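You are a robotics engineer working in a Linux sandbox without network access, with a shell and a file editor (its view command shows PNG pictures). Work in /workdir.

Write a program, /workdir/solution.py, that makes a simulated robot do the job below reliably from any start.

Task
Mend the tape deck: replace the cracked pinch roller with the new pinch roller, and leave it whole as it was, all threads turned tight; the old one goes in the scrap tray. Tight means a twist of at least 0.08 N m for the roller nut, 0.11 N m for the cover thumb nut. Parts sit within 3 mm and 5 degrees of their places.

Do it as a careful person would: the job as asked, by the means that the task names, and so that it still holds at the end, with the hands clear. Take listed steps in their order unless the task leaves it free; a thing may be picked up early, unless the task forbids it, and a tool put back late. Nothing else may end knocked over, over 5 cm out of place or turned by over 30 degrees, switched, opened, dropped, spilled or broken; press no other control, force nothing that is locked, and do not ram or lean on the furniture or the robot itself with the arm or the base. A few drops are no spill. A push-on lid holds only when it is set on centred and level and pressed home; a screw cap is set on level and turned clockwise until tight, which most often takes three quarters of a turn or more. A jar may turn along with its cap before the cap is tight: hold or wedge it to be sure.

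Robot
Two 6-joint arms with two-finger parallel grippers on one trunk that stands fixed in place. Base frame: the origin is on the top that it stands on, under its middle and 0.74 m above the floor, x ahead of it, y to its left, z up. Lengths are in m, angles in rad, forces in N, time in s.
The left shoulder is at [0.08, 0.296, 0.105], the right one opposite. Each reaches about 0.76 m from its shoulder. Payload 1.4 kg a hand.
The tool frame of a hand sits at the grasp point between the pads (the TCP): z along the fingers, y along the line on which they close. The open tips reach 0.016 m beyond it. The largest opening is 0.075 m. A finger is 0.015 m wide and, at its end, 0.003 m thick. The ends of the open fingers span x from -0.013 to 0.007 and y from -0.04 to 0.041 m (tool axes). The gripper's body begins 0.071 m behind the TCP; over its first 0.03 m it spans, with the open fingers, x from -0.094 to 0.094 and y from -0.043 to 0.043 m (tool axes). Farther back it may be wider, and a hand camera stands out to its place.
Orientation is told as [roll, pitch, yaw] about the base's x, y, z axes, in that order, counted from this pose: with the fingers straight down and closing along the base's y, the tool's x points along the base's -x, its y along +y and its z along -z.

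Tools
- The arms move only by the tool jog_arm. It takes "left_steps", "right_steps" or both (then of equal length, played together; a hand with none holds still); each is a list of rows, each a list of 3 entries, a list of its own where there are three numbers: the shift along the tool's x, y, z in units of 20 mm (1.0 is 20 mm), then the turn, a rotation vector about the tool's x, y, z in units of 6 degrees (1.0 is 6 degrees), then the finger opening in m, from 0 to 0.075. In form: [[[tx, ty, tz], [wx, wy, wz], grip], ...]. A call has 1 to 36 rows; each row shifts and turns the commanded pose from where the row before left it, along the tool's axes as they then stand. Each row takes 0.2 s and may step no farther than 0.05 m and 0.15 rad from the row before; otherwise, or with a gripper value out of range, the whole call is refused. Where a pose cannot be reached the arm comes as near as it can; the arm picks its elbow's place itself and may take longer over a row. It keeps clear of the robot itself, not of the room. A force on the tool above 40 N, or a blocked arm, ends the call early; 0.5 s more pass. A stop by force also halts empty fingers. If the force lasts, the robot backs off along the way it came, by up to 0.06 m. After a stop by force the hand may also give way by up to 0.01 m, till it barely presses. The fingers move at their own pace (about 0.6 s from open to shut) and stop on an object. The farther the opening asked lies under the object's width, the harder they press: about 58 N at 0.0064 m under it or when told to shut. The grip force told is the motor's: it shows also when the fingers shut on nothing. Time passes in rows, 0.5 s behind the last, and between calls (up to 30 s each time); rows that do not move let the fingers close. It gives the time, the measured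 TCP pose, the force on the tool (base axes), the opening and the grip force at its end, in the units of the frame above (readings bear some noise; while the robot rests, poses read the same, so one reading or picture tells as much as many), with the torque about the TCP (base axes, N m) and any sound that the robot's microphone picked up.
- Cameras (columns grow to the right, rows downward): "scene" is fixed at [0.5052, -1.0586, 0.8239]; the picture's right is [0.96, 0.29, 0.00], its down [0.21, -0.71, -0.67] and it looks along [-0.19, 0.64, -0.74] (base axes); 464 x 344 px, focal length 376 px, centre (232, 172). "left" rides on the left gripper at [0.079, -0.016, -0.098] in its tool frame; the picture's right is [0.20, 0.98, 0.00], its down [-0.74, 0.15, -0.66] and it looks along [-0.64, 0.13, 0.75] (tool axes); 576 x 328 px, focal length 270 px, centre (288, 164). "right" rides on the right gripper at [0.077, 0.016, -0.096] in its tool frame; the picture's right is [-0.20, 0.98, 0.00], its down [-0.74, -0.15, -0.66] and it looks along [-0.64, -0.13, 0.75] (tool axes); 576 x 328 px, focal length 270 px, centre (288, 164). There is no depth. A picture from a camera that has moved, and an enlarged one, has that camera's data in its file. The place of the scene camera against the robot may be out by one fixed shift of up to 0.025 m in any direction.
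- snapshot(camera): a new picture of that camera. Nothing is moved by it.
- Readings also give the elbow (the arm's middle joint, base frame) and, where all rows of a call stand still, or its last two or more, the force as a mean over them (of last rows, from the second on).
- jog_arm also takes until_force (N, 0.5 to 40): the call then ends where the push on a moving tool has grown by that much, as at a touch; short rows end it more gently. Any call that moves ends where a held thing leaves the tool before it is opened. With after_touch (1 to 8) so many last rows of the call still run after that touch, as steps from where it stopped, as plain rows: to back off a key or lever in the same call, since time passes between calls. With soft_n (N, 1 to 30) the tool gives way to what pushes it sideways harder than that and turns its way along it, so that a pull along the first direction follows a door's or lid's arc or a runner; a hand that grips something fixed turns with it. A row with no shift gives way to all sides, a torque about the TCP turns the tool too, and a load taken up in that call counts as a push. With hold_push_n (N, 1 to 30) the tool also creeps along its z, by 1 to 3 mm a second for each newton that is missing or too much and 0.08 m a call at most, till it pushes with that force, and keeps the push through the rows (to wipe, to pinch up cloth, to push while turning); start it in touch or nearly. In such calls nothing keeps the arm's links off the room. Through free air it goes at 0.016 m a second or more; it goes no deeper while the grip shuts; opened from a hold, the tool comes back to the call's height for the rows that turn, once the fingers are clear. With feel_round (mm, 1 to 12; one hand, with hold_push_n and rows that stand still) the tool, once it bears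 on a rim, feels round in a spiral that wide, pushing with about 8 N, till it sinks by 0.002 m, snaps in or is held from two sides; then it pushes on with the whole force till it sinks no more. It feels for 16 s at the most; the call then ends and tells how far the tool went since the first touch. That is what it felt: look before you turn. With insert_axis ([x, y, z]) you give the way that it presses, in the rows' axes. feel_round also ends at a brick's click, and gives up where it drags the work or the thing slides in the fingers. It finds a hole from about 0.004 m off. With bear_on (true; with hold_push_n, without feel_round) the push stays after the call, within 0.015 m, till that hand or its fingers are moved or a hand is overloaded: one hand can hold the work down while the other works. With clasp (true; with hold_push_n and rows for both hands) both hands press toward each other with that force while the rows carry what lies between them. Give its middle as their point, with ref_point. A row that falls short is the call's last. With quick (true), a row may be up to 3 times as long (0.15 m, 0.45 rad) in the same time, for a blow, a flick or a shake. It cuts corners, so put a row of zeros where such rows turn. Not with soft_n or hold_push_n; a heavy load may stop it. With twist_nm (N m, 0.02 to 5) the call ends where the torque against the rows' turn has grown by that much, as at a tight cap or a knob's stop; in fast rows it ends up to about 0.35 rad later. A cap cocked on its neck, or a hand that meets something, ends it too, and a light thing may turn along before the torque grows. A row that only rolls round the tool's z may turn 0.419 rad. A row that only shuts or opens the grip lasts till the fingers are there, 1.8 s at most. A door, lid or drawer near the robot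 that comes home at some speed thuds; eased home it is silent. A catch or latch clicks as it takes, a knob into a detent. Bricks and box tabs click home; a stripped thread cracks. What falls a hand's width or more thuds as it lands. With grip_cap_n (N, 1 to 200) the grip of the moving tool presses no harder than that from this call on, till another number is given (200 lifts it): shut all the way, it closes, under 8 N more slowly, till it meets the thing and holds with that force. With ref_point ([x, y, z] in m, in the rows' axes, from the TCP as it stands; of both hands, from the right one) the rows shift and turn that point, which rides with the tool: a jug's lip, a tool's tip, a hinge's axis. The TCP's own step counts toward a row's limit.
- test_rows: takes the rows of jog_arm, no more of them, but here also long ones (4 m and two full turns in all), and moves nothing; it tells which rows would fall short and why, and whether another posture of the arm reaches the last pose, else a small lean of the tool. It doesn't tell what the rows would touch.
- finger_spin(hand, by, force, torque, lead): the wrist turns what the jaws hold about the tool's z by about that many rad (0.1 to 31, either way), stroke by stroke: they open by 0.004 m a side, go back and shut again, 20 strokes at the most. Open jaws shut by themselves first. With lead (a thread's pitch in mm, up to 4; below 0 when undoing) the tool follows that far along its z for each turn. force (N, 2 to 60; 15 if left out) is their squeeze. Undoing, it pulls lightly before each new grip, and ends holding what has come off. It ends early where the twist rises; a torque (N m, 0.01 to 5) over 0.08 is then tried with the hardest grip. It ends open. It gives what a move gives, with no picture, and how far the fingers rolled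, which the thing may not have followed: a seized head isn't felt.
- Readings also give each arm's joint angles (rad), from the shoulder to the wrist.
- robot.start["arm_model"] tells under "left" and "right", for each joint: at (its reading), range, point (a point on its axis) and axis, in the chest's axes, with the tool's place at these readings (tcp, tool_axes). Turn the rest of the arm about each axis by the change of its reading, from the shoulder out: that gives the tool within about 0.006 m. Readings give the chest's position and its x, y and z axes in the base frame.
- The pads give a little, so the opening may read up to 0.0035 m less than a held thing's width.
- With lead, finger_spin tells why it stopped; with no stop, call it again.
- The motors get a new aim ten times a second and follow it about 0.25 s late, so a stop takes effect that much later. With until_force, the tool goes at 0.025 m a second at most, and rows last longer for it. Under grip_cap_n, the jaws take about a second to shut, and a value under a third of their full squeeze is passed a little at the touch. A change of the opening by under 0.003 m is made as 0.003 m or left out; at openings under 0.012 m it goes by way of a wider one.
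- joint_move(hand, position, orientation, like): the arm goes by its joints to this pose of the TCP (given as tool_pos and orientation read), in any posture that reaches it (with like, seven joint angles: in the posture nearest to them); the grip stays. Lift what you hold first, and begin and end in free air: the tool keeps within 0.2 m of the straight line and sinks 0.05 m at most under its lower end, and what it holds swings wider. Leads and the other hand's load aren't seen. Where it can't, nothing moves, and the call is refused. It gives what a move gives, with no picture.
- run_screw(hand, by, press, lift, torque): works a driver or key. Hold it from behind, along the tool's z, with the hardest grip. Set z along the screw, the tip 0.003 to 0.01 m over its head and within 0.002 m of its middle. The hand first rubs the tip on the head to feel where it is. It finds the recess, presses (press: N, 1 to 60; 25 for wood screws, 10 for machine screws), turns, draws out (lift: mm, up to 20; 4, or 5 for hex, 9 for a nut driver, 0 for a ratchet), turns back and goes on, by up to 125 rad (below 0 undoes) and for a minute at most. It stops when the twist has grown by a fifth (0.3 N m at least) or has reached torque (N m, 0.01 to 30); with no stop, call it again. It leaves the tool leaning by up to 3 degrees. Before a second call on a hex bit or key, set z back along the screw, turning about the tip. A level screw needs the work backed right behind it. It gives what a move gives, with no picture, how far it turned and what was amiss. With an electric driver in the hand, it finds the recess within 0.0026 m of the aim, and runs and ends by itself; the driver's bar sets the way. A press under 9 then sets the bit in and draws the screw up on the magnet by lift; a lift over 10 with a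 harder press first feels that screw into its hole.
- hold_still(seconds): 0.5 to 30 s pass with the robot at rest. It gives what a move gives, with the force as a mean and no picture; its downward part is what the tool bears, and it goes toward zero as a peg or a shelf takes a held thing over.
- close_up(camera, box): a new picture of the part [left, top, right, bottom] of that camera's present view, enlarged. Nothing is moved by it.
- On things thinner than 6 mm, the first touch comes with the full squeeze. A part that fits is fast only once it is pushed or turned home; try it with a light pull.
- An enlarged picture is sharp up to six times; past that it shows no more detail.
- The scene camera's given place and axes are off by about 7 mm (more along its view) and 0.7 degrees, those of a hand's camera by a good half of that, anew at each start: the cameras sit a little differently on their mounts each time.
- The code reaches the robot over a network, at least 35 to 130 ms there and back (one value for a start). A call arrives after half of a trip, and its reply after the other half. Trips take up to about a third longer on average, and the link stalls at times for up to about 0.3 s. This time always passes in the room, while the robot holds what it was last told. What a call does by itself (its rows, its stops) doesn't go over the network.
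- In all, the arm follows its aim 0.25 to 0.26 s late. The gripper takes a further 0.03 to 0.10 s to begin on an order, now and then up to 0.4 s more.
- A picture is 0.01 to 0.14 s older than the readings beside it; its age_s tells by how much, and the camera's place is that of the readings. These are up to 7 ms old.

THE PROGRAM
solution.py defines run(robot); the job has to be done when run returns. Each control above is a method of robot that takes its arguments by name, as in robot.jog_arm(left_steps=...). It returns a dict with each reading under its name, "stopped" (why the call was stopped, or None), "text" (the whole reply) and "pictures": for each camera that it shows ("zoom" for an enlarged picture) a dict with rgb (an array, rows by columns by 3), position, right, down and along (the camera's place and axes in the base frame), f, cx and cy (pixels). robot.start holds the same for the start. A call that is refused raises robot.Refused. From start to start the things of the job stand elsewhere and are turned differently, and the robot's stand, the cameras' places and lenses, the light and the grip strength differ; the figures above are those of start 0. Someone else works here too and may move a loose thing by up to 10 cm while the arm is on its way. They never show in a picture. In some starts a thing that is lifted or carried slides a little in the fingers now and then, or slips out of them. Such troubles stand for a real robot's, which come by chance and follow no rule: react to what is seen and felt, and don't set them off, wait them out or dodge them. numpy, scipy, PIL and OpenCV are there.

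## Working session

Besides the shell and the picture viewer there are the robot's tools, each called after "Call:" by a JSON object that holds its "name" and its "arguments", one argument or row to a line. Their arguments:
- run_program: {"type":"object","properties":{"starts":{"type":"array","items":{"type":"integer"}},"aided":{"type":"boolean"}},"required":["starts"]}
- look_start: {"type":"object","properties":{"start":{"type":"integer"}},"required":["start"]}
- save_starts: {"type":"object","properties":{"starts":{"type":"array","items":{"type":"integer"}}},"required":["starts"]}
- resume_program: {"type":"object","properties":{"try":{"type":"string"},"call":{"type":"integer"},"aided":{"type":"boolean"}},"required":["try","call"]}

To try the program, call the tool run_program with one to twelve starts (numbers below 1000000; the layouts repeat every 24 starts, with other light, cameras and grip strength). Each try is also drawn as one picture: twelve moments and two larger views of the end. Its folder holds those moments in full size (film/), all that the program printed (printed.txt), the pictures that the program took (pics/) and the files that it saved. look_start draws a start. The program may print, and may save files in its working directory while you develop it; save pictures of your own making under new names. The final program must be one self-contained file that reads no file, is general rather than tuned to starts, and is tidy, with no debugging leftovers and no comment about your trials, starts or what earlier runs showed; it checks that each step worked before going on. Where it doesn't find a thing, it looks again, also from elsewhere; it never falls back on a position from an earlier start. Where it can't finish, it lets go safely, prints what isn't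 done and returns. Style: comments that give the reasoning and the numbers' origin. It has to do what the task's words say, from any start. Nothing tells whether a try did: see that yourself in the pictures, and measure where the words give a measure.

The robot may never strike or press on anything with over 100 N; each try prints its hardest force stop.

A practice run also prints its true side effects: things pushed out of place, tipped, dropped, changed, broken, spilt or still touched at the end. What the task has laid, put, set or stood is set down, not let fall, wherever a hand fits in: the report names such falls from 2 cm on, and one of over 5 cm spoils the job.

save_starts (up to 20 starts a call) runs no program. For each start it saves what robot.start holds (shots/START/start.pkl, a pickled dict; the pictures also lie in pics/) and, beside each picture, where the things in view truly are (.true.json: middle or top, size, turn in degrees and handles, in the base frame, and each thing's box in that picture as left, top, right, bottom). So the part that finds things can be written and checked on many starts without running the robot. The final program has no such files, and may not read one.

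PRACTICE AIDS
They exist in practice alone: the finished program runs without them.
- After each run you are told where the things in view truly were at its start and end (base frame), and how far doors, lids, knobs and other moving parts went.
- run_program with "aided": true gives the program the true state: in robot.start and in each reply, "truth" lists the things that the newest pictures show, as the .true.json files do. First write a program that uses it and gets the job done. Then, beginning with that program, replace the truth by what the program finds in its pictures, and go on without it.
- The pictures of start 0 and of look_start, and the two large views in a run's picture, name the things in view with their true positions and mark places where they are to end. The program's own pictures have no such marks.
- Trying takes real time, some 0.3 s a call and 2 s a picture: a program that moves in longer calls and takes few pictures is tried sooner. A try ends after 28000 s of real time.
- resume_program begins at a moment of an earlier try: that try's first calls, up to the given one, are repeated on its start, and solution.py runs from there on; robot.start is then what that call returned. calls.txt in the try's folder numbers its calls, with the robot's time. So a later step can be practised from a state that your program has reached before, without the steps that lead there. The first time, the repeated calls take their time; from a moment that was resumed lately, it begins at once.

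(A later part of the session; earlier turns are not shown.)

```bash
cd /workdir && sed -n 1,330p src/60_job.py
```

```text
# ---------------------------------------------------------------- handling things

class Hand:
    """Finds, takes, carries and puts the parts."""
    TRAVEL = 0.155      # the TCP's height at which fingers and a held ring pass over the studs
    CEILING = 0.19      # higher up, the wrist is at its end and the hand leans
    # Places over the deck, with the wrist's roll in degrees, from which its edges show well.
    STATIONS = ((-0.07, 0, -50), (-0.07, 0, 50), (0.07, 0, 60), (0.07, 0, -50), (0, 0.09, -30))
    # Places over the deck and beside it from which the camera covers all that the arm can reach.
    LOOKOUTS = np.array([(-260, 70), (-240, 120), (-150, 60), (-70, 10), (-60, 110), (60, -10), (60, 110),
                         (150, 50), (130, -80), (0, -110)]) * MM

    def __init__(self, robot, cover, rings):
        self.robot, self.cover = robot, cover
        self.arm = Arm(robot)
        self.eyes = Eyes(robot, self.arm, cover, rings)
        self.carried = None
        self.tray = None
        self.shunned = []       # poses that the hand did not get to

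    # ------------------------------------------------------------ getting about

    def move(self, *poses, slack=0.0, **options):
        """A move that has to arrive, and to keep what it carries. Near its own body or a joint's
        end the robot may cut it short; it is then taken up again, slowly."""
        arm = self.arm
        played = arm.move(*poses, **options)
        for _ in range(2):
            if not played and not arm.reading['stopped']:
                played = arm.move(poses[-1], pace=6 * MM)
        self.check_hold()
        miss = np.linalg.norm((arm.pose() - poses[-1])[:3, 3])
        if miss > 6 * MM: show(arm, 'MISS', poses[-1])  # DEV
        # In free air the soft arm ends up to 11 mm off, and more when it is stretched out.
        if arm.reading['stopped'] or miss > max(slack, 11 * MM, 0.035 * arm.reach()):
            self.give_way(poses[-1])

    def give_way(self, target):
        """Stops pressing on what is in the way, rises a little, and shuns the target from now on."""
        arm = self.arm
        self.shunned.append(target)
        arm.goal = arm.joints.copy()
        arm.move(raised(arm.pose(), np.clip(self.CEILING - arm.pose()[2, 3], 0, 0.015)), pace=5 * MM)
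        arm.recentre()
        raise Blocked('the hand is blocked')

    def check_hold(self):
        thing = self.carried
        if thing is not None and self.arm.opening < thing.span - 4 * MM:
            self.let_go()
            raise Lost(f'the {thing.name} is lost')

    def route(self, target):
        """Up, round the shoulder in an arc, so as to keep clear of the arm's own foot, and down."""
        arm = self.arm
        here, shoulder = arm.pose(arm.goal), arm.shoulder()
        height = max(self.TRAVEL, here[2, 3], target[2, 3])
        if np.linalg.norm(difference(target, here) / np.repeat([15 * MM, 10 * DEG], 3) * [1, 1, 0, 1, 1, 1]) < 1:
            height = max(here[2, 3], target[2, 3])
        ends = np.array([(np.linalg.norm((pose[:3, 3] - shoulder)[:2]), arm.easy_yaw(pose[:3, 3]),
                          wrapped(yaw_of(pose) - arm.easy_yaw(pose[:3, 3]))) for pose in (here, target)])
        count = int(np.max(np.abs(ends[1] - ends[0])[1:] / [25 * DEG, 100 * DEG])) + 1
        arc = [upright((*(shoulder[:2] + radius * np.array([np.cos(angle), np.sin(angle)])), height), angle + roll)
               for radius, angle, roll in np.linspace(*ends, count + 1)[1:-1]]
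        return [raised(here, height - here[2, 3]), *arc, raised(target, height - target[2, 3]), target]

    def travel(self, target, opening=None):
        """The fingers take a new opening only when they are up, clear of everything."""
        arm = self.arm
        up, *across, target = self.route(target)
        if up[2, 3] > arm.pose(arm.goal)[2, 3] + 3 * MM:
            self.move(up, pace=0.015)
        arm.regain()
        arm.grip = opening or arm.grip
        # The long cover's ends would dip in a fast swing.
        self.move(*across, **({'pace': 0.015, 'spin': 0.13} if self.carried is self.cover else {}))
        arm.recentre()
        if target[2, 3] < across[-1][2, 3] - 1 * MM:
            self.move(target, pace=0.012)

    def visit(self, target, opening=None):
        """Travels to a pose that can be done without; tells whether it got there."""
        try:
            self.travel(target, opening)
        except Blocked:
            return False
        return True

    def station(self, x, y, roll, height=TRAVEL):
        point = np.array([x, y, height])
        return upright(point, self.arm.easy_yaw(point) + roll * DEG)

    def choose(self, poses, thing, floor, approach):
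        """Of tool poses at a thing, the one with most room, up to 10 mm, from all that stands about
        and from the robot itself; approach(pose) is where the hand comes from."""
        arm = self.arm
        foot = [drum(0, 0, 50, 0, 52), drum(0, 0, 36, 0, 100), drum(0, 0, 20, 0, 400)]      # the trunk
        foot += [corners + [*arm.kinematics.points[0][:2], 0]
                 for corners in (drum(0, 0, 42, 0, 70), drum(0, 0, 58, 70, 140))]           # the shoulder
        around = [*OBSTACLES, *self.eyes.solids(but=thing), *(apply(inverse(arm.deck), corners) for corners in foot)]
        around = [Solid(corners) for corners in around if corners[:, 2].max() > floor + 3 * MM]
        hand = [Solid(corners) for corners in hand_bodies(thing.opening)]

        def cost(pose):
            """Leaning and rolling count against a pose, and so does having been blocked near it."""
            roll = wrapped(yaw_of(pose) - arm.easy_yaw(pose[:3, 3]))
            blocked = sum(np.linalg.norm(difference(pose, other) / np.repeat([0.05, 25 * DEG], 3)) < 1
                          for other in self.shunned)
            return ((0.15 * lean_of(pose) + 0.005 * abs(roll)) / DEG + 10 * blocked) * MM

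        def room(pose, least):
            """The slower checks are left out once the room is known to be under the least."""
            gap = min(part.gap(at, solid) for at in (pose, approach(pose)) for part in hand for solid in around)
            if gap < least or not arm.reaches(pose):
                return -1
            return min(gap, arm.leeway([*self.route(approach(pose)), pose]) + 2 * MM)

        best, merit = None, -1
        for pose in sorted(poses, key=cost):
            least = max(merit + cost(pose), -1 * MM)
            if least < 10 * MM and (found := room(pose, least)) > least:
                best, merit = pose, found - cost(pose)
        if best is None:
            raise Cramped(f'the hand has no room at the {thing.name}')
        log('chose room %.0f lean %.0f roll %.0f' % ((merit + cost(best)) / MM, lean_of(best) / DEG, wrapped(yaw_of(best) - arm.easy_yaw(best[:3, 3])) / DEG))  # DEV
        return best

    def yaws_at(self, point):
        return self.arm.easy_yaw(point) + np.arange(-110, 111, 10) * DEG

    # ------------------------------------------------------------ finding

    def find_deck(self):
        """Till the wrist's offsets are known, the hand stays 10 mm higher than it travels later."""
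        arm, eyes, height = self.arm, self.eyes, self.TRAVEL + 0.01
        arm.grip = WIDE
        arm.move(raised(arm.pose(), height - arm.pose()[2, 3]))
        for _ in range(3):
            scene, middle = eyes.snapshot('scene'), np.r_[arm.kinematics.points[0][:2] + [0.2, 0], 0.071]
            top = TopView(scene, inverse(scene.camera), middle, 0.7, 5 * MM)
            score, pose = top.find(DECK_PLAN, np.arange(0, 360, 4) * DEG)
            if score > 0.4:
                arm.deck = raised(pose, -pose[2, 3])
                # Over something dark a fingertip does not show; it is then looked at from elsewhere.
                poses = [self.station(*station, height) for station in ((0, 0, 0), *self.STATIONS)]
                if (any(self.visit(pose) and eyes.fit_fingers() for pose in poses)
                        and self.visit(poses[0]) and eyes.catch_deck(700, 90)):
                    return
            # The arm may be hiding the deck: swing it aside and look again.
            arm.follow(np.linspace(arm.goal, [-1.2, *arm.goal[1:]], 15))
        raise Failure('the tape deck was not found')

    def calibrate(self):
        """Pictures from poses that differ in place and roll tell the joints' offsets. Rolled to the
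        right, the camera sees only some 70 samples of the deck's outline."""
        seen = sum(self.visit(self.station(*station)) and self.eyes.catch_deck(40, 50) for station in self.STATIONS)
        log('offsets', self.arm.offsets / DEG)  # DEV
        if seen < 3:
            raise Failure('the deck is not seen well enough to work on it')

    def survey(self, near):
        """Takes pictures from one lookout after another, first those that face a point.
        Gives the middle of what each shows."""
        arm, views = self.arm, []
        for point in np.c_[self.LOOKOUTS, np.full(len(self.LOOKOUTS), self.TRAVEL)]:
            for yaw in arm.easy_yaw(point) + np.array([-40, 15, 70]) * DEG:
                views.append((point[:2] + 0.04 * np.array([np.cos(yaw), np.sin(yaw)]), upright(point, yaw)))
        for middle, pose in sorted(views, key=lambda view: np.linalg.norm(view[0] - near[:2])):
            opening = None if self.carried else 0.004       # shut fingers hide least
            if arm.leeway(self.route(pose)) > 0 and self.visit(pose, opening):
                self.eyes.look()
                yield middle

    def hunt(self, thing):
        """Looks for a thing on all that it may stand on. What has been seen before may have fallen:
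        back on its pin, or over."""
        eyes, fallen = self.eyes, thing.place is not None
        log('HUNT', thing.name)  # DEV
        # What has not been seen yet is sought on the arm's own side of the deck first.
        near, thing.askew = thing.place[:3, 3].copy() if fallen else np.array([-0.3, 0.08, 0]), False
        if fallen and self.visit(upright((*thing.home[:2], self.TRAVEL), 90 * DEG), WIDE):
            eyes.look()
            gauged = eyes.gauge(thing, thing.pin_heights())
            if eyes.examine(thing, [level((*thing.home[:2], height)) for height in thing.pin_heights()]) or gauged:
                return
        for middle in self.survey(near):
            finds = eyes.search_floors(thing, middle)
            for score, pose in finds:
                if score > 0.5:
                    # By its top alone, one ring may pass for another that stands farther off.
                    sure = eyes.measure(thing, pose, least_share=0.75 if fallen else 0.55)
                    if fallen and eyes.examine(thing, [pose]) or sure:
                        return
            if thing is self.cover:
                spots = [[eyes.nearer(finds[0][1], height) for height in (0, 0.012, 0.024, 0.036)]]
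            else:
                spots = [[spot] for spot in eyes.suspects(thing, middle)] if fallen else []
            if any(eyes.examine(thing, some) for some in spots):
                return
        raise Failure(f'the {thing.name} was not found')

    def find_tray(self):
        """The far side of the deck from the arm is searched first."""
        for middle in self.survey(np.array([0.3, 0.05]) if self.tray is None else self.tray[:2, 3]):
            score, pose = self.eyes.search_tray(middle, 0.3)
            if score > 1.2:
                self.tray = pose
                return
        raise Failure('the scrap tray was not found')

    def sight(self, thing, reach=0.012):
        """Finds a thing near its place in the latest picture. If it is half hidden, the grip will tell."""
        if thing.askew:
            self.eyes.measure(thing, thing.place)
            return
        score, pose = self.eyes.search(thing, thing.place[:3, 3], reach)
        # On a shiny nut the search may take the foot for the top, so the known place is tried too.
        if not (score > 0.25 and self.eyes.measure(thing, pose, thing.place) or self.eyes.screened(thing)):
            raise Lost(f'the {thing.name} is lost')

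    # ------------------------------------------------------------ taking

    def grasp(self, thing, yaw, lean=0.0):
        """The tool's pose for gripping. Leant about its closing line, the pads stay upright. They pinch
        10 mm beyond the TCP, and reach 7 mm below the thing's middle, but not down to its floor."""
        tool, middle = leaning(yaw, lean), apply(thing.place, thing.middle)
        bottom = max(thing.corners()[:, 2].min() + 1.8 * MM, middle[2] - 7 * MM)
        lowest = apply(tool, np.vstack([FINGER_OUTER, FINGER_INNER]) * MM)[:, 2].min()
        return frame((*(middle - apply(tool, (0, 0, 0.01)))[:2], bottom - lowest), tool[:3, :3])

    def short_of(self, thing, grasp, room=0.018):
        """The hand drawn back from a grasp past the thing's top; 18 mm past it, the fingers do not hide it."""
        return backed(grasp, min(np.ptp(thing.corners()[:, 2]), thing.width) + room)

    def choose_grip(self, thing):
        """The yaw and the lean for gripping a thing."""
        thing.grip_across(thing.width)
        if thing is self.cover:
            ahead, _, up = apply(level((0, 0, 0), -heading(thing.place)), thing.place[:3, 2])
            return heading(thing.place), np.arctan2(ahead, up) * thing.askew
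        if not thing.on_pin():
            return self.find_room(thing)
        # Below the roller nut, the capstan and the heads leave room for the fingers on one line only.
        return self.arm.easy_yaw(thing.home) if isinstance(thing, Nut) else 90 * DEG, 0.0

    def find_room(self, ring):
        """The same for a loose ring: across its rim or, on edge, by its faces. Where room is short, the
        fingers open less. To be stood up, a ring that lies over on the cover is taken from its top's side."""
        middle, axis = apply(ring.place, ring.middle), ring.place[:2, 2]
        yaws = self.yaws_at(middle)
        share = np.abs(axis[1] * np.cos(yaws) - axis[0] * np.sin(yaws))     # of its axis along the closing line
        rim, faces = yaws[share < np.sin(12 * DEG)], yaws[share > np.cos(15 * DEG)]
        leans = np.array([0, 15, -15, 30, -30, -40]) * DEG
        sets = [(span, gap, list(product(some, leans)))
                for gap in (15 * MM, 7 * MM) for span, some in ((ring.width, rim), (ring.height, faces))]
        if tilt_of(ring.place) > 45 * DEG and np.linalg.norm(middle - self.cover.top()) < 0.03:
            sets.insert(0, (ring.width, 15 * MM, [way for way in product(rim, (40 * DEG, -40 * DEG))
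                                                  if not ring.BOSS or leaning(*way)[:2, 2] @ axis < 0.3]))
        for span, gap, ways in sets:
            ring.grip_across(span, gap)
            poses = [self.grasp(ring, *way) for way in ways]
            with suppress(Cramped):
                best = self.choose(poses, ring, ring.corners()[:, 2].min(), lambda pose: self.short_of(ring, pose))
                return next(way for way, pose in zip(ways, poses) if pose is best)
        raise Cramped(f'the hand has no room at the {ring.name}')

    def reach_for(self, thing):
        """Brings the open fingers round a thing."""
        yaw, lean = self.choose_grip(thing)
        self.travel(self.short_of(thing, self.grasp(thing, yaw, lean)), thing.opening)
        self.eyes.look(refit=True)
        self.sight(thing)
        if thing is self.cover:
            yaw, lean = self.choose_grip(thing)
        if not thing.askew:
            thing.place = level(thing.place[:3, 3], yaw)
        target = self.grasp(thing, yaw, lean)
        above = self.short_of(thing, target, 2 * MM)
        if thing.opening < thing.span + 10 * MM:
            self.move(above, pace=0.008)
            self.settle(above, 0.7 * MM, 2 * thing.yaw_within)
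        self.move(above, target, pace=0.008)
        if thing.place[2, 3] > 0.05:        # on the table the deck is too far to tell the pose better
            self.eyes.look()
        self.settle(target, 0.7 * MM, 2 * thing.yaw_within)
        show(self.arm, 'at ' + thing.name, target)  # DEV

    def settle(self, target, within, yaw_within):
        self.arm.trim(target, within=within, yaw_within=yaw_within)
        if np.linalg.norm((self.arm.pose() - target)[:3, 3]) > 4 * MM:
            self.give_way(target)

    def close_on(self, thing, force=25):
        self.arm.set_grip(0, grip_cap_n=force)
        self.check_grip(thing)

    def check_grip(self, thing):
        if abs(self.arm.opening - thing.span) > 3.5 * MM:
            self.arm.set_grip(thing.opening)
            raise Lost(f'the {thing.name} is lost')

    def take(self, thing):
        """Grips a thing and notes how it sits in the hand, while it still stands level."""
        if isinstance(thing, Nut) and thing.on_pin():
            return self.unscrew(thing)
        self.reach_for(thing)
        self.close_on(thing)
        if thing.place[2, 3] > 0.05:
            self.eyes.look()
        else:
            self.eyes.picture = self.eyes.snapshot()
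        tool = self.arm.pose()
        # The fingers have centred it between them.
        thing.place[:2, 3] -= tool[:2, 1] * apply(inverse(tool) @ thing.place, thing.middle)[1]
        self.eyes.measure(thing, thing.place)
        thing.grip_across(thing.span)
        thing.held, self.carried = inverse(self.arm.pose()) @ thing.place, thing
        show(self.arm, 'holds', None, 'held', thing.held[:3, 3] / MM)  # DEV

    def holding_at(self, point, yaw):
        """The tool's pose that holds the carried thing level on the point."""
        return level(point, yaw) @ inverse(self.carried.held)

    def slide(self, height, pace=2.5 * MM):
        """Moves the carried thing straight along its pin; gives the height that its underside got to."""
        here = self.eyes.pose_of(self.carried)
        self.move(self.holding_at((*here[:2, 3], height), heading(here)), slack=1, pace=pace, dither=0.7)
        show(self.arm, 'slid', None, (self.eyes.pose_of(self.carried)[:3, 3] - (*here[:2, 3], height)) / MM)  # DEV
```

```bash
cd /workdir && sed -n 330,650p src/60_job.py; cat src/65_steps.py
```

```text
        show(self.arm, 'slid', None, (self.eyes.pose_of(self.carried)[:3, 3] - (*here[:2, 3], height)) / MM)  # DEV
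        return self.eyes.pose_of(self.carried)[2, 3]

    def draw_off(self):
        """Lifts the carried thing off its pin, if that is under it."""
        thing = self.carried
        for _ in range(4):
            pose = self.eyes.pose_of(thing)
            if not thing.overhangs_pin(pose) or pose[2, 3] > thing.clear - 4 * MM:
                return
            self.slide(thing.clear, pace=(5 if thing is self.cover else 2.5) * MM)
        self.release()
        raise Lost(f'the {thing.name} sticks on its pin')

    # ------------------------------------------------------------ putting

    def let_go(self):
        thing = self.carried
        pose = self.eyes.pose_of(thing)
        thing.place = pose if thing.askew else level(pose[:3, 3], heading(pose))
        thing.held, self.carried = None, None

    def release(self):
        opening = self.carried.opening
        self.let_go()
        self.arm.set_grip(opening)

    def lowered(self, pose, floor):
        """The pose at the height where the carried thing or a finger touches the floor."""
        corners = np.vstack([apply(self.carried.held, self.carried.solid), *hand_solids(self.arm.opening)[1:]])
        return raised(pose, floor - apply(pose, corners)[:, 2].min())

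    def stand_up(self):
        """Lays a ring that was taken askew on the cover, where the hand has room to lean 45 degrees. So it
        goes from its top onto its edge, and from there onto its foot; the last 12 degrees it tips by itself."""
        ring, stand = self.carried, self.cover.top()
        slant = np.arctan2(-ring.held[0, 2], -ring.held[2, 2])
        if not ring.BOSS:
            slant = wrapped(2 * slant) / 2
        aim = np.sign(slant) * 90 * DEG * np.ceil((abs(slant) - 57 * DEG) / (90 * DEG))
        lean = np.clip(aim - slant, -45 * DEG, 45 * DEG) * (ring.span == ring.width)
        # The hand leans farthest with its wrist to the left of the arm. Where it need not lean now,
        # the ring's top is turned that way for the next grip.
        pointer = (0, 0, -1) if abs(lean) > 20 * DEG else ring.held[:3, 2]
        left = level((0, 0, 0), self.arm.easy_yaw(stand) + 105 * DEG)[:3, 0]
        ways = sorted((leaning(yaw, lean) for yaw in self.yaws_at(stand)), key=lambda way: -apply(way, pointer) @ left)
        poses = [self.lowered(frame(stand - apply(way @ ring.held, ring.middle)) @ way, stand[2]) for way in ways]
        pose = self.choose(list(filter(self.arm.reaches, poses))[:3], ring, stand[2], lambda pose: raised(pose, 0.02))
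        self.travel(raised(pose, 0.012))
        self.eyes.look()
        self.move(raised(pose, -4 * MM), slack=0.02, pace=3 * MM)
        show(self.arm, 'laid', pose, 'slant %.0f lean %.0f' % (slant / DEG, lean / DEG))  # DEV
        self.release()
        self.move(raised(pose, 0.035), pace=8 * MM)
        self.travel(upright(stand + [0, 0, 0.06], yaw_of(pose)), WIDE)
        self.eyes.look()
        if not self.eyes.examine(ring, [level(stand)]):
            raise Lost(f'the {ring.name} is lost')

    def set_down(self):
        """Stands the carried thing on its berth."""
        thing = self.carried
        if thing.askew and thing is not self.cover:
            return self.stand_up()
        point, yaw, thing.askew = thing.berth, thing.berth_yaw, False
        if yaw is None:
            ways = [self.holding_at(point, yaw) for yaw in self.yaws_at(point)]
            yaw = heading(self.choose(ways, thing, point[2], lambda pose: raised(pose, 0.03)) @ thing.held)
        self.travel(self.holding_at(point + [0, 0, 0.012], yaw))
        self.eyes.look(refit=True)
        self.eyes.measure_held(thing)
        # 3 mm past the surface presses with about 2 N.
        self.move(self.holding_at(point - [0, 0, 3 * MM], yaw), slack=0.03, pace=3 * MM)
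        show(self.arm, 'down', None, (self.eyes.pose_of(thing)[:3, 3] - point) / MM)  # DEV
        self.release()
        thing.place[2, 3] = point[2]
        self.eyes.look()
        self.sight(thing)

    def line_up(self, target):
        """Looks and trims in turn till a picture shows the carried thing at the target."""
        thing = self.carried
        for _ in range(5):
            self.eyes.look()
            self.eyes.measure_held(thing)
            error = difference(target, self.eyes.pose_of(thing))
            log('  lined', error[:3] / MM, (error[3:] / DEG).round(1))  # DEV
            if np.linalg.norm(error[:2]) < 0.55 * MM and abs(error[2]) < 1.2 * MM and abs(error[5]) < thing.yaw_within:
                return
            self.arm.trim(target, thing.held, 0.35 * MM, 0.7 * thing.yaw_within)
            self.check_hold()

    def lower_home(self):
        """Lowers the carried thing from just over its pin, by ever firmer pushes; tells whether it is down."""
        arm, thing = self.arm, self.carried
        depth = self.eyes.pose_of(thing)[2, 3] - thing.tip + 5 * MM
        arm.follow(np.linspace(arm.joints, arm.sinking(depth), 6)[1:])
        self.check_hold()
        show(arm, 'sunk', None, (self.eyes.pose_of(thing)[:3, 3] - (*thing.home[:2], thing.tip)) / MM)  # DEV
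        if self.eyes.pose_of(thing)[2, 3] < thing.tip - 1.3 * MM:
            if any(self.slide(thing.rest - push * MM) < thing.rest + 1 * MM for push in (2, 4, 7)):
                return True
        # It may have slid in the fingers on the way, and be down all the same.
        self.eyes.look()
        self.eyes.measure_held(thing)
        return self.eyes.pose_of(thing)[2, 3] < thing.rest + 1 * MM

    def put_on(self, yaw):
        """Puts the carried thing on its pin. The tip's chamfer catches a miss of 1.2 mm; where the thing
        lands on the tip all the same, it is lifted and tried round about. If it has also slid or
        pivoted in the fingers, it is set down for a new grip instead."""
        arm, thing, gripped = self.arm, self.carried, self.carried.held
        self.travel(self.holding_at((*thing.home[:2], thing.clear + 2 * MM), yaw))
        self.eyes.look(refit=True)
        self.eyes.measure_held(thing)
        ring = [1.2 * MM * np.array([np.cos(angle), np.sin(angle)]) for angle in np.arange(6) * 140 * DEG]
        for miss in [0, 0, *ring]:
            over = np.r_[thing.home[:2] + miss, thing.tip + 2 * MM]
            self.move(self.holding_at(over, yaw), pace=4 * MM)
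            # The shoulder alone moves the hand on an arc, which strays on the way down to the tip.
            stray = (arm.pose(arm.sinking(2.5 * MM)) @ thing.held - arm.pose() @ thing.held)[:3, 3] * [1, 1, 0]
            self.line_up(level(over - stray, yaw))
            if self.lower_home():
                self.release()
                self.eyes.look()
                if not self.eyes.gauge(thing, [thing.rest]):
                    raise Lost(f'the {thing.name} is lost')
                return
            if np.linalg.norm(difference(thing.held, gripped) / np.repeat([2 * MM, 3 * DEG], 3)) > 1:
                log('SLID', difference(thing.held, gripped) / np.repeat([MM, DEG], 3))  # DEV
                self.draw_off()
                return self.set_down()
            self.slide(thing.tip + 5 * MM)
        raise Blocked(f'the {thing.name} does not go on')

    def put_in_tray(self):
        """So far out the hand has to lean; rolled aside, it reaches farthest."""
        arm, eyes, thing = self.arm, self.eyes, self.carried
        for _ in range(4):
            point = self.tray[:3, 3] - 0.01 * level((0, 0, 0), arm.easy_yaw(self.tray[:3, 3]))[:3, 0]
            ways = [self.lowered(arm.reached(upright(point + [0, 0, 0.025], yaw)), TRAY_FLOOR)
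                    for yaw in self.yaws_at(point)]
            pose = self.choose(ways, thing, 0, lambda pose: raised(pose, 0.05))
            self.travel(raised(pose, 0.05))
            eyes.picture = eyes.snapshot()
            score, tray = eyes.search_tray(self.tray[:3, 3], 0.06)
            if score < 0.7:
                self.find_tray()
                continue
            moved, self.tray = np.linalg.norm(tray[:2, 3] - self.tray[:2, 3]), tray
            if moved < 0.015:
                self.move(raised(pose, -5 * MM), slack=0.025, pace=6 * MM)
                show(arm, 'in tray', pose)  # DEV
                self.release()
                thing.place[2, 3] = TRAY_FLOOR
                self.move(raised(pose, 0.04), pace=0.012)
                eyes.picture = eyes.snapshot()
                return self.sight(thing, 0.04)
        raise Failure('the scrap tray does not stay in its place')

    def in_tray(self, thing):
        x, y, z = apply(inverse(self.tray), thing.place[:3, 3])
        return abs(x) < 0.055 and abs(y) < 0.04 and z < 0.012

    def shift(self, thing, put, arrived):
        """Takes a thing and puts it. If it has been moved or slips, it is sought and taken again.
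        What was taken at a slant, or twice did not get there, is set down for a better grip."""
        lost, setbacks, trouble = thing.place is None, 0, f'the {thing.name} does not stay in its place'
        for _ in range(16):
            try:
                if lost:
                    self.hunt(thing)
                    lost = False
                if self.carried is None:
                    if arrived():
                        return
                    self.take(thing)
                    setbacks = 0
                if thing is self.cover or not thing.askew:
                    self.draw_off()
                if setbacks % 3 == 2 or thing.askew or lean_of(inverse(thing.held)) > 8 * DEG:
                    self.set_down()
                else:
                    put()
            except Lost as error:
                log('LOST', __import__('traceback').format_exc()[-420:])  # DEV
                lost, setbacks, trouble = self.carried is None, setbacks + 1, error
        raise Failure(trouble)

    def retire(self):
        """Leaves what the hand still holds on its pin, its berth or else what is under it, and lifts the hand clear."""
        thing = self.carried
        if thing is not None:
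            point = self.eyes.pose_of(thing)[:3, 3]
            if np.linalg.norm(point[:2] - thing.home[:2]) > 3 * MM or point[2] > thing.tip - 2 * MM:
                with suppress(Failure):
                    self.set_down()
        if self.carried is not None:
            self.arm.move(self.lowered(self.arm.pose(), 0), pace=4 * MM, until_force=10)
            self.release()
        here = self.arm.pose()
        self.arm.move(raised(here, max(self.CEILING - here[2, 3], 0)))

    # ------------------------------------------------------------ threads

    def stroke(self, nut, angle, spin=0.25, **options):
        """Turns the gripped nut about its stud, following the thread. Gives the turns that it made."""
        arm, axis = self.arm, frame(nut.home)
        start = arm.pose()
        poses = [raised(axis @ level((0, 0, 0), turned) @ inverse(axis) @ start, nut.pitch * turned / (2 * np.pi))
                 for turned in ramp(angle, spin)]
        arm.move(*poses, pace=1, spin=1, **options)
        self.check_grip(nut)
        return (self.roll(nut, arm.pose()) - self.roll(nut, start)) / (2 * np.pi)

    def roll(self, nut, pose):
        """The hand's yaw at a stud, counted without a jump over the wrist's range."""
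        middle = self.arm.easy_yaw(nut.home)
        return middle + wrapped(yaw_of(pose) - middle)

    def regrip(self, nut, yaw):
        """Opens and swings back to the yaw over the nut: in a fast swing the hand strays by 10 mm."""
        arm = self.arm
        arm.set_grip(nut.opening)
        arm.regain()
        now, lift, target = self.roll(nut, arm.pose()), nut.height + 2 * MM, self.grasp(nut, yaw)
        over = [raised(self.grasp(nut, now + turned), lift) for turned in (0, 0, *ramp(yaw - now, 0.42), yaw - now)]
        self.move(*over, *(raised(target, lift * share) for share in (0.5, 0.1, -0.1)), pace=1, spin=1)
        show(arm, 'back', target)  # DEV
        arm.recentre()
        self.settle(target, 1.5 * MM, 10 * DEG)

    def comes_up(self):
        """A light pull: a nut in its thread rises by under 1 mm, a free one goes with the hand."""
        arm = self.arm
        start, joints = arm.pose(), arm.joints
        arm.follow(np.linspace(joints, arm.sinking(-7 * MM), 5)[1:])
        rise = arm.pose()[2, 3] - start[2, 3]
        show(arm, 'pull %.1f' % (rise / MM), start)  # DEV
        if rise < 1.8 * MM:
            arm.follow(joints[None])
        return rise >= 1.8 * MM

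    def unscrew(self, nut):
        """Ends with the free nut in the fingers."""
        arm = self.arm
        self.reach_for(nut)
        yaw = arm.easy_yaw(nut.home)
        nut.place[:2, 3] = nut.home[:2]
        low, high = arm.roll_range(self.grasp(nut, 0)[:3, 3])
        turns = max((nut.place[2, 3] - nut.home[2]) / nut.pitch, 0)
        stops = 0
        for strokes in range(24):
            self.close_on(nut, 55 if strokes < 2 else 25)       # a tight nut would slip in a light grip
            if turns > nut.TURNS - 0.5:
                held = inverse(arm.pose()) @ level(nut.place[:3, 3], yaw)
                held[1, 3] = 0      # the fingers have centred it
                if self.comes_up():
                    nut.held, self.carried = held, nut
                    return
            # Near the top, a nut that turns hard is a free one jammed on its stud. The wrist's own
            # friction may read as such a twist, so the limit is widened after each stop.
            limit = {'twist_nm': 0.15 + 0.06 * stops} if turns > nut.TURNS - 1.3 else {}
            turns += self.stroke(nut, high - yaw, **limit)
            stops += arm.reading['stopped'] is not None
            nut.place[2, 3] = min(nut.home[2] + nut.pitch * turns, nut.rest)
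            show(arm, 'turned %.2f' % turns, self.grasp(nut, high))  # DEV
            yaw = low
            self.regrip(nut, yaw)
        raise Failure(f'the {nut.name} does not come off')

    def screw_on(self, nut):
        """Runs a nut that rests on its stud down, with a light press and a grip that slips before a
        thread takes harm, and tightens it. Tells whether it did, or else jammed or spun on top."""
        arm = self.arm
        low, high = arm.roll_range(self.grasp(nut, 0)[:3, 3])
        turns, stops = 0.0, 0
        self.regrip(nut, high)
        while turns < nut.TURNS + 3 and stops < 5:
            twist = 0.12 + 0.05 * min(stops, 2)
            self.close_on(nut, 160 * twist)         # the pads slip at 0.009 N m for each newton
            turned = -self.stroke(nut, low - high, 0.15 if turns < 1 or stops else 0.25, press=2.5, twist_nm=twist)
            stopped = arm.reading['stopped'] is not None
            turns, stops = turns + turned, stops + stopped
            nut.place = level((*nut.home[:2], max(nut.place[2, 3] - nut.pitch * turned, nut.home[2])))
            show(arm, 'turned %.2f' % turns, self.grasp(nut, yaw_of(arm.pose())))  # DEV
            self.regrip(nut, high)
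            self.eyes.look()
            seen = self.eyes.gauge(nut, [nut.place[2, 3]])
            nut.place[:2, 3] = nut.home[:2]
            log(truth(self.robot, nut.name[-9:]))  # DEV
            # The camera tells the height to 1.5 mm only: it is the twist that proves the seat.
            due = stopped and (turns > nut.TURNS - 0.3 or stops > 2) or turns > nut.TURNS + 1.2
            if due and nut.place[2, 3] < nut.home[2] + 2.5 * MM:
                if self.tighten(nut, low):
                    return True
                self.regrip(nut, high)
            elif seen and turns > 4 and nut.place[2, 3] > nut.rest - 1 * MM:
                break
        return False

    def tighten(self, nut, low):
        """The seat gives like a spring, by 0.012 N m a degree: the nut is turned on in small steps, down to
        the yaw low, till two readings pass its twist by nearly twice the 0.07 N m that they may err by."""
        arm, twists, enough = self.arm, [0], nut.twist + 0.13
        self.regrip(nut, arm.easy_yaw(nut.home) + 50 * DEG)
        self.close_on(nut, 45)
        while min(twists[-2:]) < enough and self.roll(nut, arm.pose()) > low + 15 * DEG and len(twists) < 30:
            self.stroke(nut, -6 * DEG)
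            twists.append(arm.reading['right_moment'][2])
            show(arm, 'wrench %.2f' % twists[-1], None, truth(self.robot, nut.name[-9:]))  # DEV
        arm.set_grip(nut.opening)
        return min(twists[-2:]) >= enough


# ---------------------------------------------------------------- the job

class Job:
    """The steps of the leaflet. What comes off is parked on the deck, where its height is known."""

    def __init__(self, robot):
        self.cover = Cover()
        self.left_nut = Nut('left thumb nut', (11.0, 2.7), 13, (*STUDS[0], 110), 123, (-66, 64), 0.8, 0.11)
        self.right_nut = Nut('right thumb nut', (11.0, 2.7), 13, (*STUDS[1], 110), 123, (66, 64), 0.8, 0.11)
        self.roller_nut = Nut('roller nut', (11.5, 3.3), 11.3, (*SPINDLE, 93.7), 102, (118, -14), 1.0, 0.08)
        self.spacer = Ring('spacer', (10.5, 3.4), 6.8, (*SPINDLE, 86.6), 102, (120, 72))
        self.old_roller = Ring('cracked roller', (16, 8.1), 13, (*SPINDLE, 73.5), 102, (-125, -10))
        self.new_roller = Ring('new roller', (16, 8.1, 3.3), 13, (*SPINDLE, 73.5), 102, (-125, -10))
        self.new_roller.place = None
        self.hand = Hand(robot, self.cover, [self.left_nut, self.right_nut, self.roller_nut, self.spacer,
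                                             self.old_roller, self.new_roller])

    def park(self, part):
        self.hand.shift(part, self.hand.set_down,
                        lambda: np.linalg.norm(part.place[:3, 3] - part.berth) < 0.015 and not part.askew)

    def scrap(self, part):
        self.hand.find_tray()
        self.hand.shift(part, self.hand.put_in_tray, lambda: self.hand.in_tray(part))

    def mount(self, part, yaw):
        self.hand.shift(part, lambda: self.hand.put_on(yaw),
                        lambda: part.on_pin() and part.place[2, 3] < part.rest + 2.5 * MM)

    def fasten(self, nut):
        """A nut that does not run down is taken off, looked at and started anew."""
        hand = self.hand
        for _ in range(4):
            self.mount(nut, hand.arm.easy_yaw(nut.home) + 30 * DEG)
            with suppress(Lost):
                if hand.screw_on(nut):
                    return
                self.park(nut)
            hand.hunt(nut)
        raise Failure(f'the {nut.name} does not run down its thread')

    def steps(self):
        return [('find the deck', self.hand.find_deck),
                ('measure the arm against the deck', self.hand.calibrate),
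                ('take off the left thumb nut', lambda: self.park(self.left_nut)),
                ('take off the right thumb nut', lambda: self.park(self.right_nut)),
                ('take off the cover', lambda: self.park(self.cover)),
                ('take off the roller nut', lambda: self.park(self.roller_nut)),
                ('take off the spacer', lambda: self.park(self.spacer)),
                ('put the cracked roller in the scrap tray', lambda: self.scrap(self.old_roller)),
                ('put on the new roller', lambda: self.mount(self.new_roller, 90 * DEG)),
                ('put on the spacer', lambda: self.mount(self.spacer, 90 * DEG)),
                ('screw on the roller nut', lambda: self.fasten(self.roller_nut)),
                ('put on the cover', lambda: self.mount(self.cover, 0)),
                ('screw on the left thumb nut', lambda: self.fasten(self.left_nut)),
                ('screw on the right thumb nut', lambda: self.fasten(self.right_nut))]


def run(robot):
    job = Job(robot)
    steps = job.steps()
    try:
        while steps:
            steps[0][1]()
            del steps[0]
        print('The pinch roller is replaced, and all three nuts are tight.')
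    except (Failure, robot.Refused) as trouble:
        print(f'Stopped: {trouble}. Not done:', '; '.join(name for name, _ in steps))
    with suppress(robot.Refused):
        job.hand.retire()
```

```bash
cd /workdir && cat dev/harness.py; cat tmp/t47.sh; ls runs | tail -5
```

```text
# ======== dev harness
import pickle, time, traceback
np.set_printoptions(precision=1, suppress=True, linewidth=250)
OUT=open('trace.txt','w')
class Rec:
    def __init__(s,r): s.r=r;s.start=r.start;s.Refused=r.Refused;s.log=[('start',{},r.start)];s.t=0;s.base=0
    def __getattr__(s,name):
        def f(**k):
            r=getattr(s.r,name)(**k);s.t=r.get('time',s.t)
            s.log.append((name,k,dict(r,state=JOB and (JOB.hand.arm.pose(),JOB.hand.eyes.tool_view,JOB.hand.arm.opening))))
            ex={a:v for a,v in r.items() if not a.startswith(('left_','right_','chest','text','pictures','truth','time','right joints allow','taken','stopped in','stops so')) and v is not None and name not in('close_up','test_rows')}
            if ex: log('   !!',name,str(ex)[:250])
            return r
        return f
    def save(s): pickle.dump(s.log,open('log.pkl','wb'))
REC=None;JOB=None;T0=time.time()
def truth(robot,key='nut'):
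    for n,k,r in robot.log[::-1]:
        if 'truth' in r: return [(t['name'][:9],t['centre'],t['yaw'],t['tilt']) for t in r['truth'] if key in t['name'] and 'centre' in t]
def log(*a): print(f'[{REC.base+len(REC.log)-1} {REC.t:.0f}s]',*a,file=OUT,flush=True)
def show(arm,tag,target=None,*more):
    P=arm.pose();r=arm.reading
    tilt=np.degrees(turn_vector(P[:3,:3]@upright((0,0,0),yaw_of(P))[:3,:3].T))[:2]
    log(tag,*(('p',P[:3,3]*1e3) if target is None else('err',difference(P,target)[:3]*1e3)),'yaw %.1f'%np.degrees(yaw_of(P)),'tilt',tilt,'F',*r['right_ft_force'],'M',*r['right_moment'],'w %.1f'%(arm.opening*1e3),r['right_grip_force'],*more)
import io
class Pick(pickle.Pickler):
    def persistent_id(s,o):
        if o is REC: return 'robot'
        if isinstance(o,type) and o.__name__ in CLASSES: return o.__name__
class Unpick(pickle.Unpickler):
    def persistent_load(s,p): return REC if p=='robot' else globals()[p]
CLASSES='Job Arm Eyes Kinematics Ring Cover Nut Hand Picture'.split()
def savestate(name,job):
    with open(name+'.pkl','wb') as f: Pick(f).dump((job,REC.base+len(REC.log)-1))
    log('STATE',name,'real %.0f'%(time.time()-T0))
def loadstate(f):
    global JOB
    JOB,REC.base=Unpick(open('/workdir/runs/'+f+'.pkl','rb')).load();return JOB
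def fresh(robot):
    global JOB
    JOB=Job(robot);return JOB
def dosteps(job,a=0,b=99):
    for i,(name,step) in list(enumerate(job.steps()))[a:b]:
        log('=====',i,name);step();savestate('s%d'%i,job)
def run(robot):
    global REC
    REC=Rec(robot)
    try: main(REC)
    except Exception:
        log(traceback.format_exc()[-900:]);print('EXC',traceback.format_exc().splitlines()[-1])
    finally: REC.save()
# t47.sh run start step [to]: condensed trace from a step
f=runs/$1_start$2/trace.txt
n=$(grep -n "===== $3 " $f | cut -d: -f1); tail -n +$n $f | grep -v -E "pulse|^ *File|^    " | awk '/  fit /{c++; last=$0; if(c<=2)print; next} {if(c>2)print "   ... "c" fits"; c=0; print}' | sed -E 's/ +/ /g' | cut -c1-170
036_start220
036_start221
036_start222
036_start223
036_start224
```

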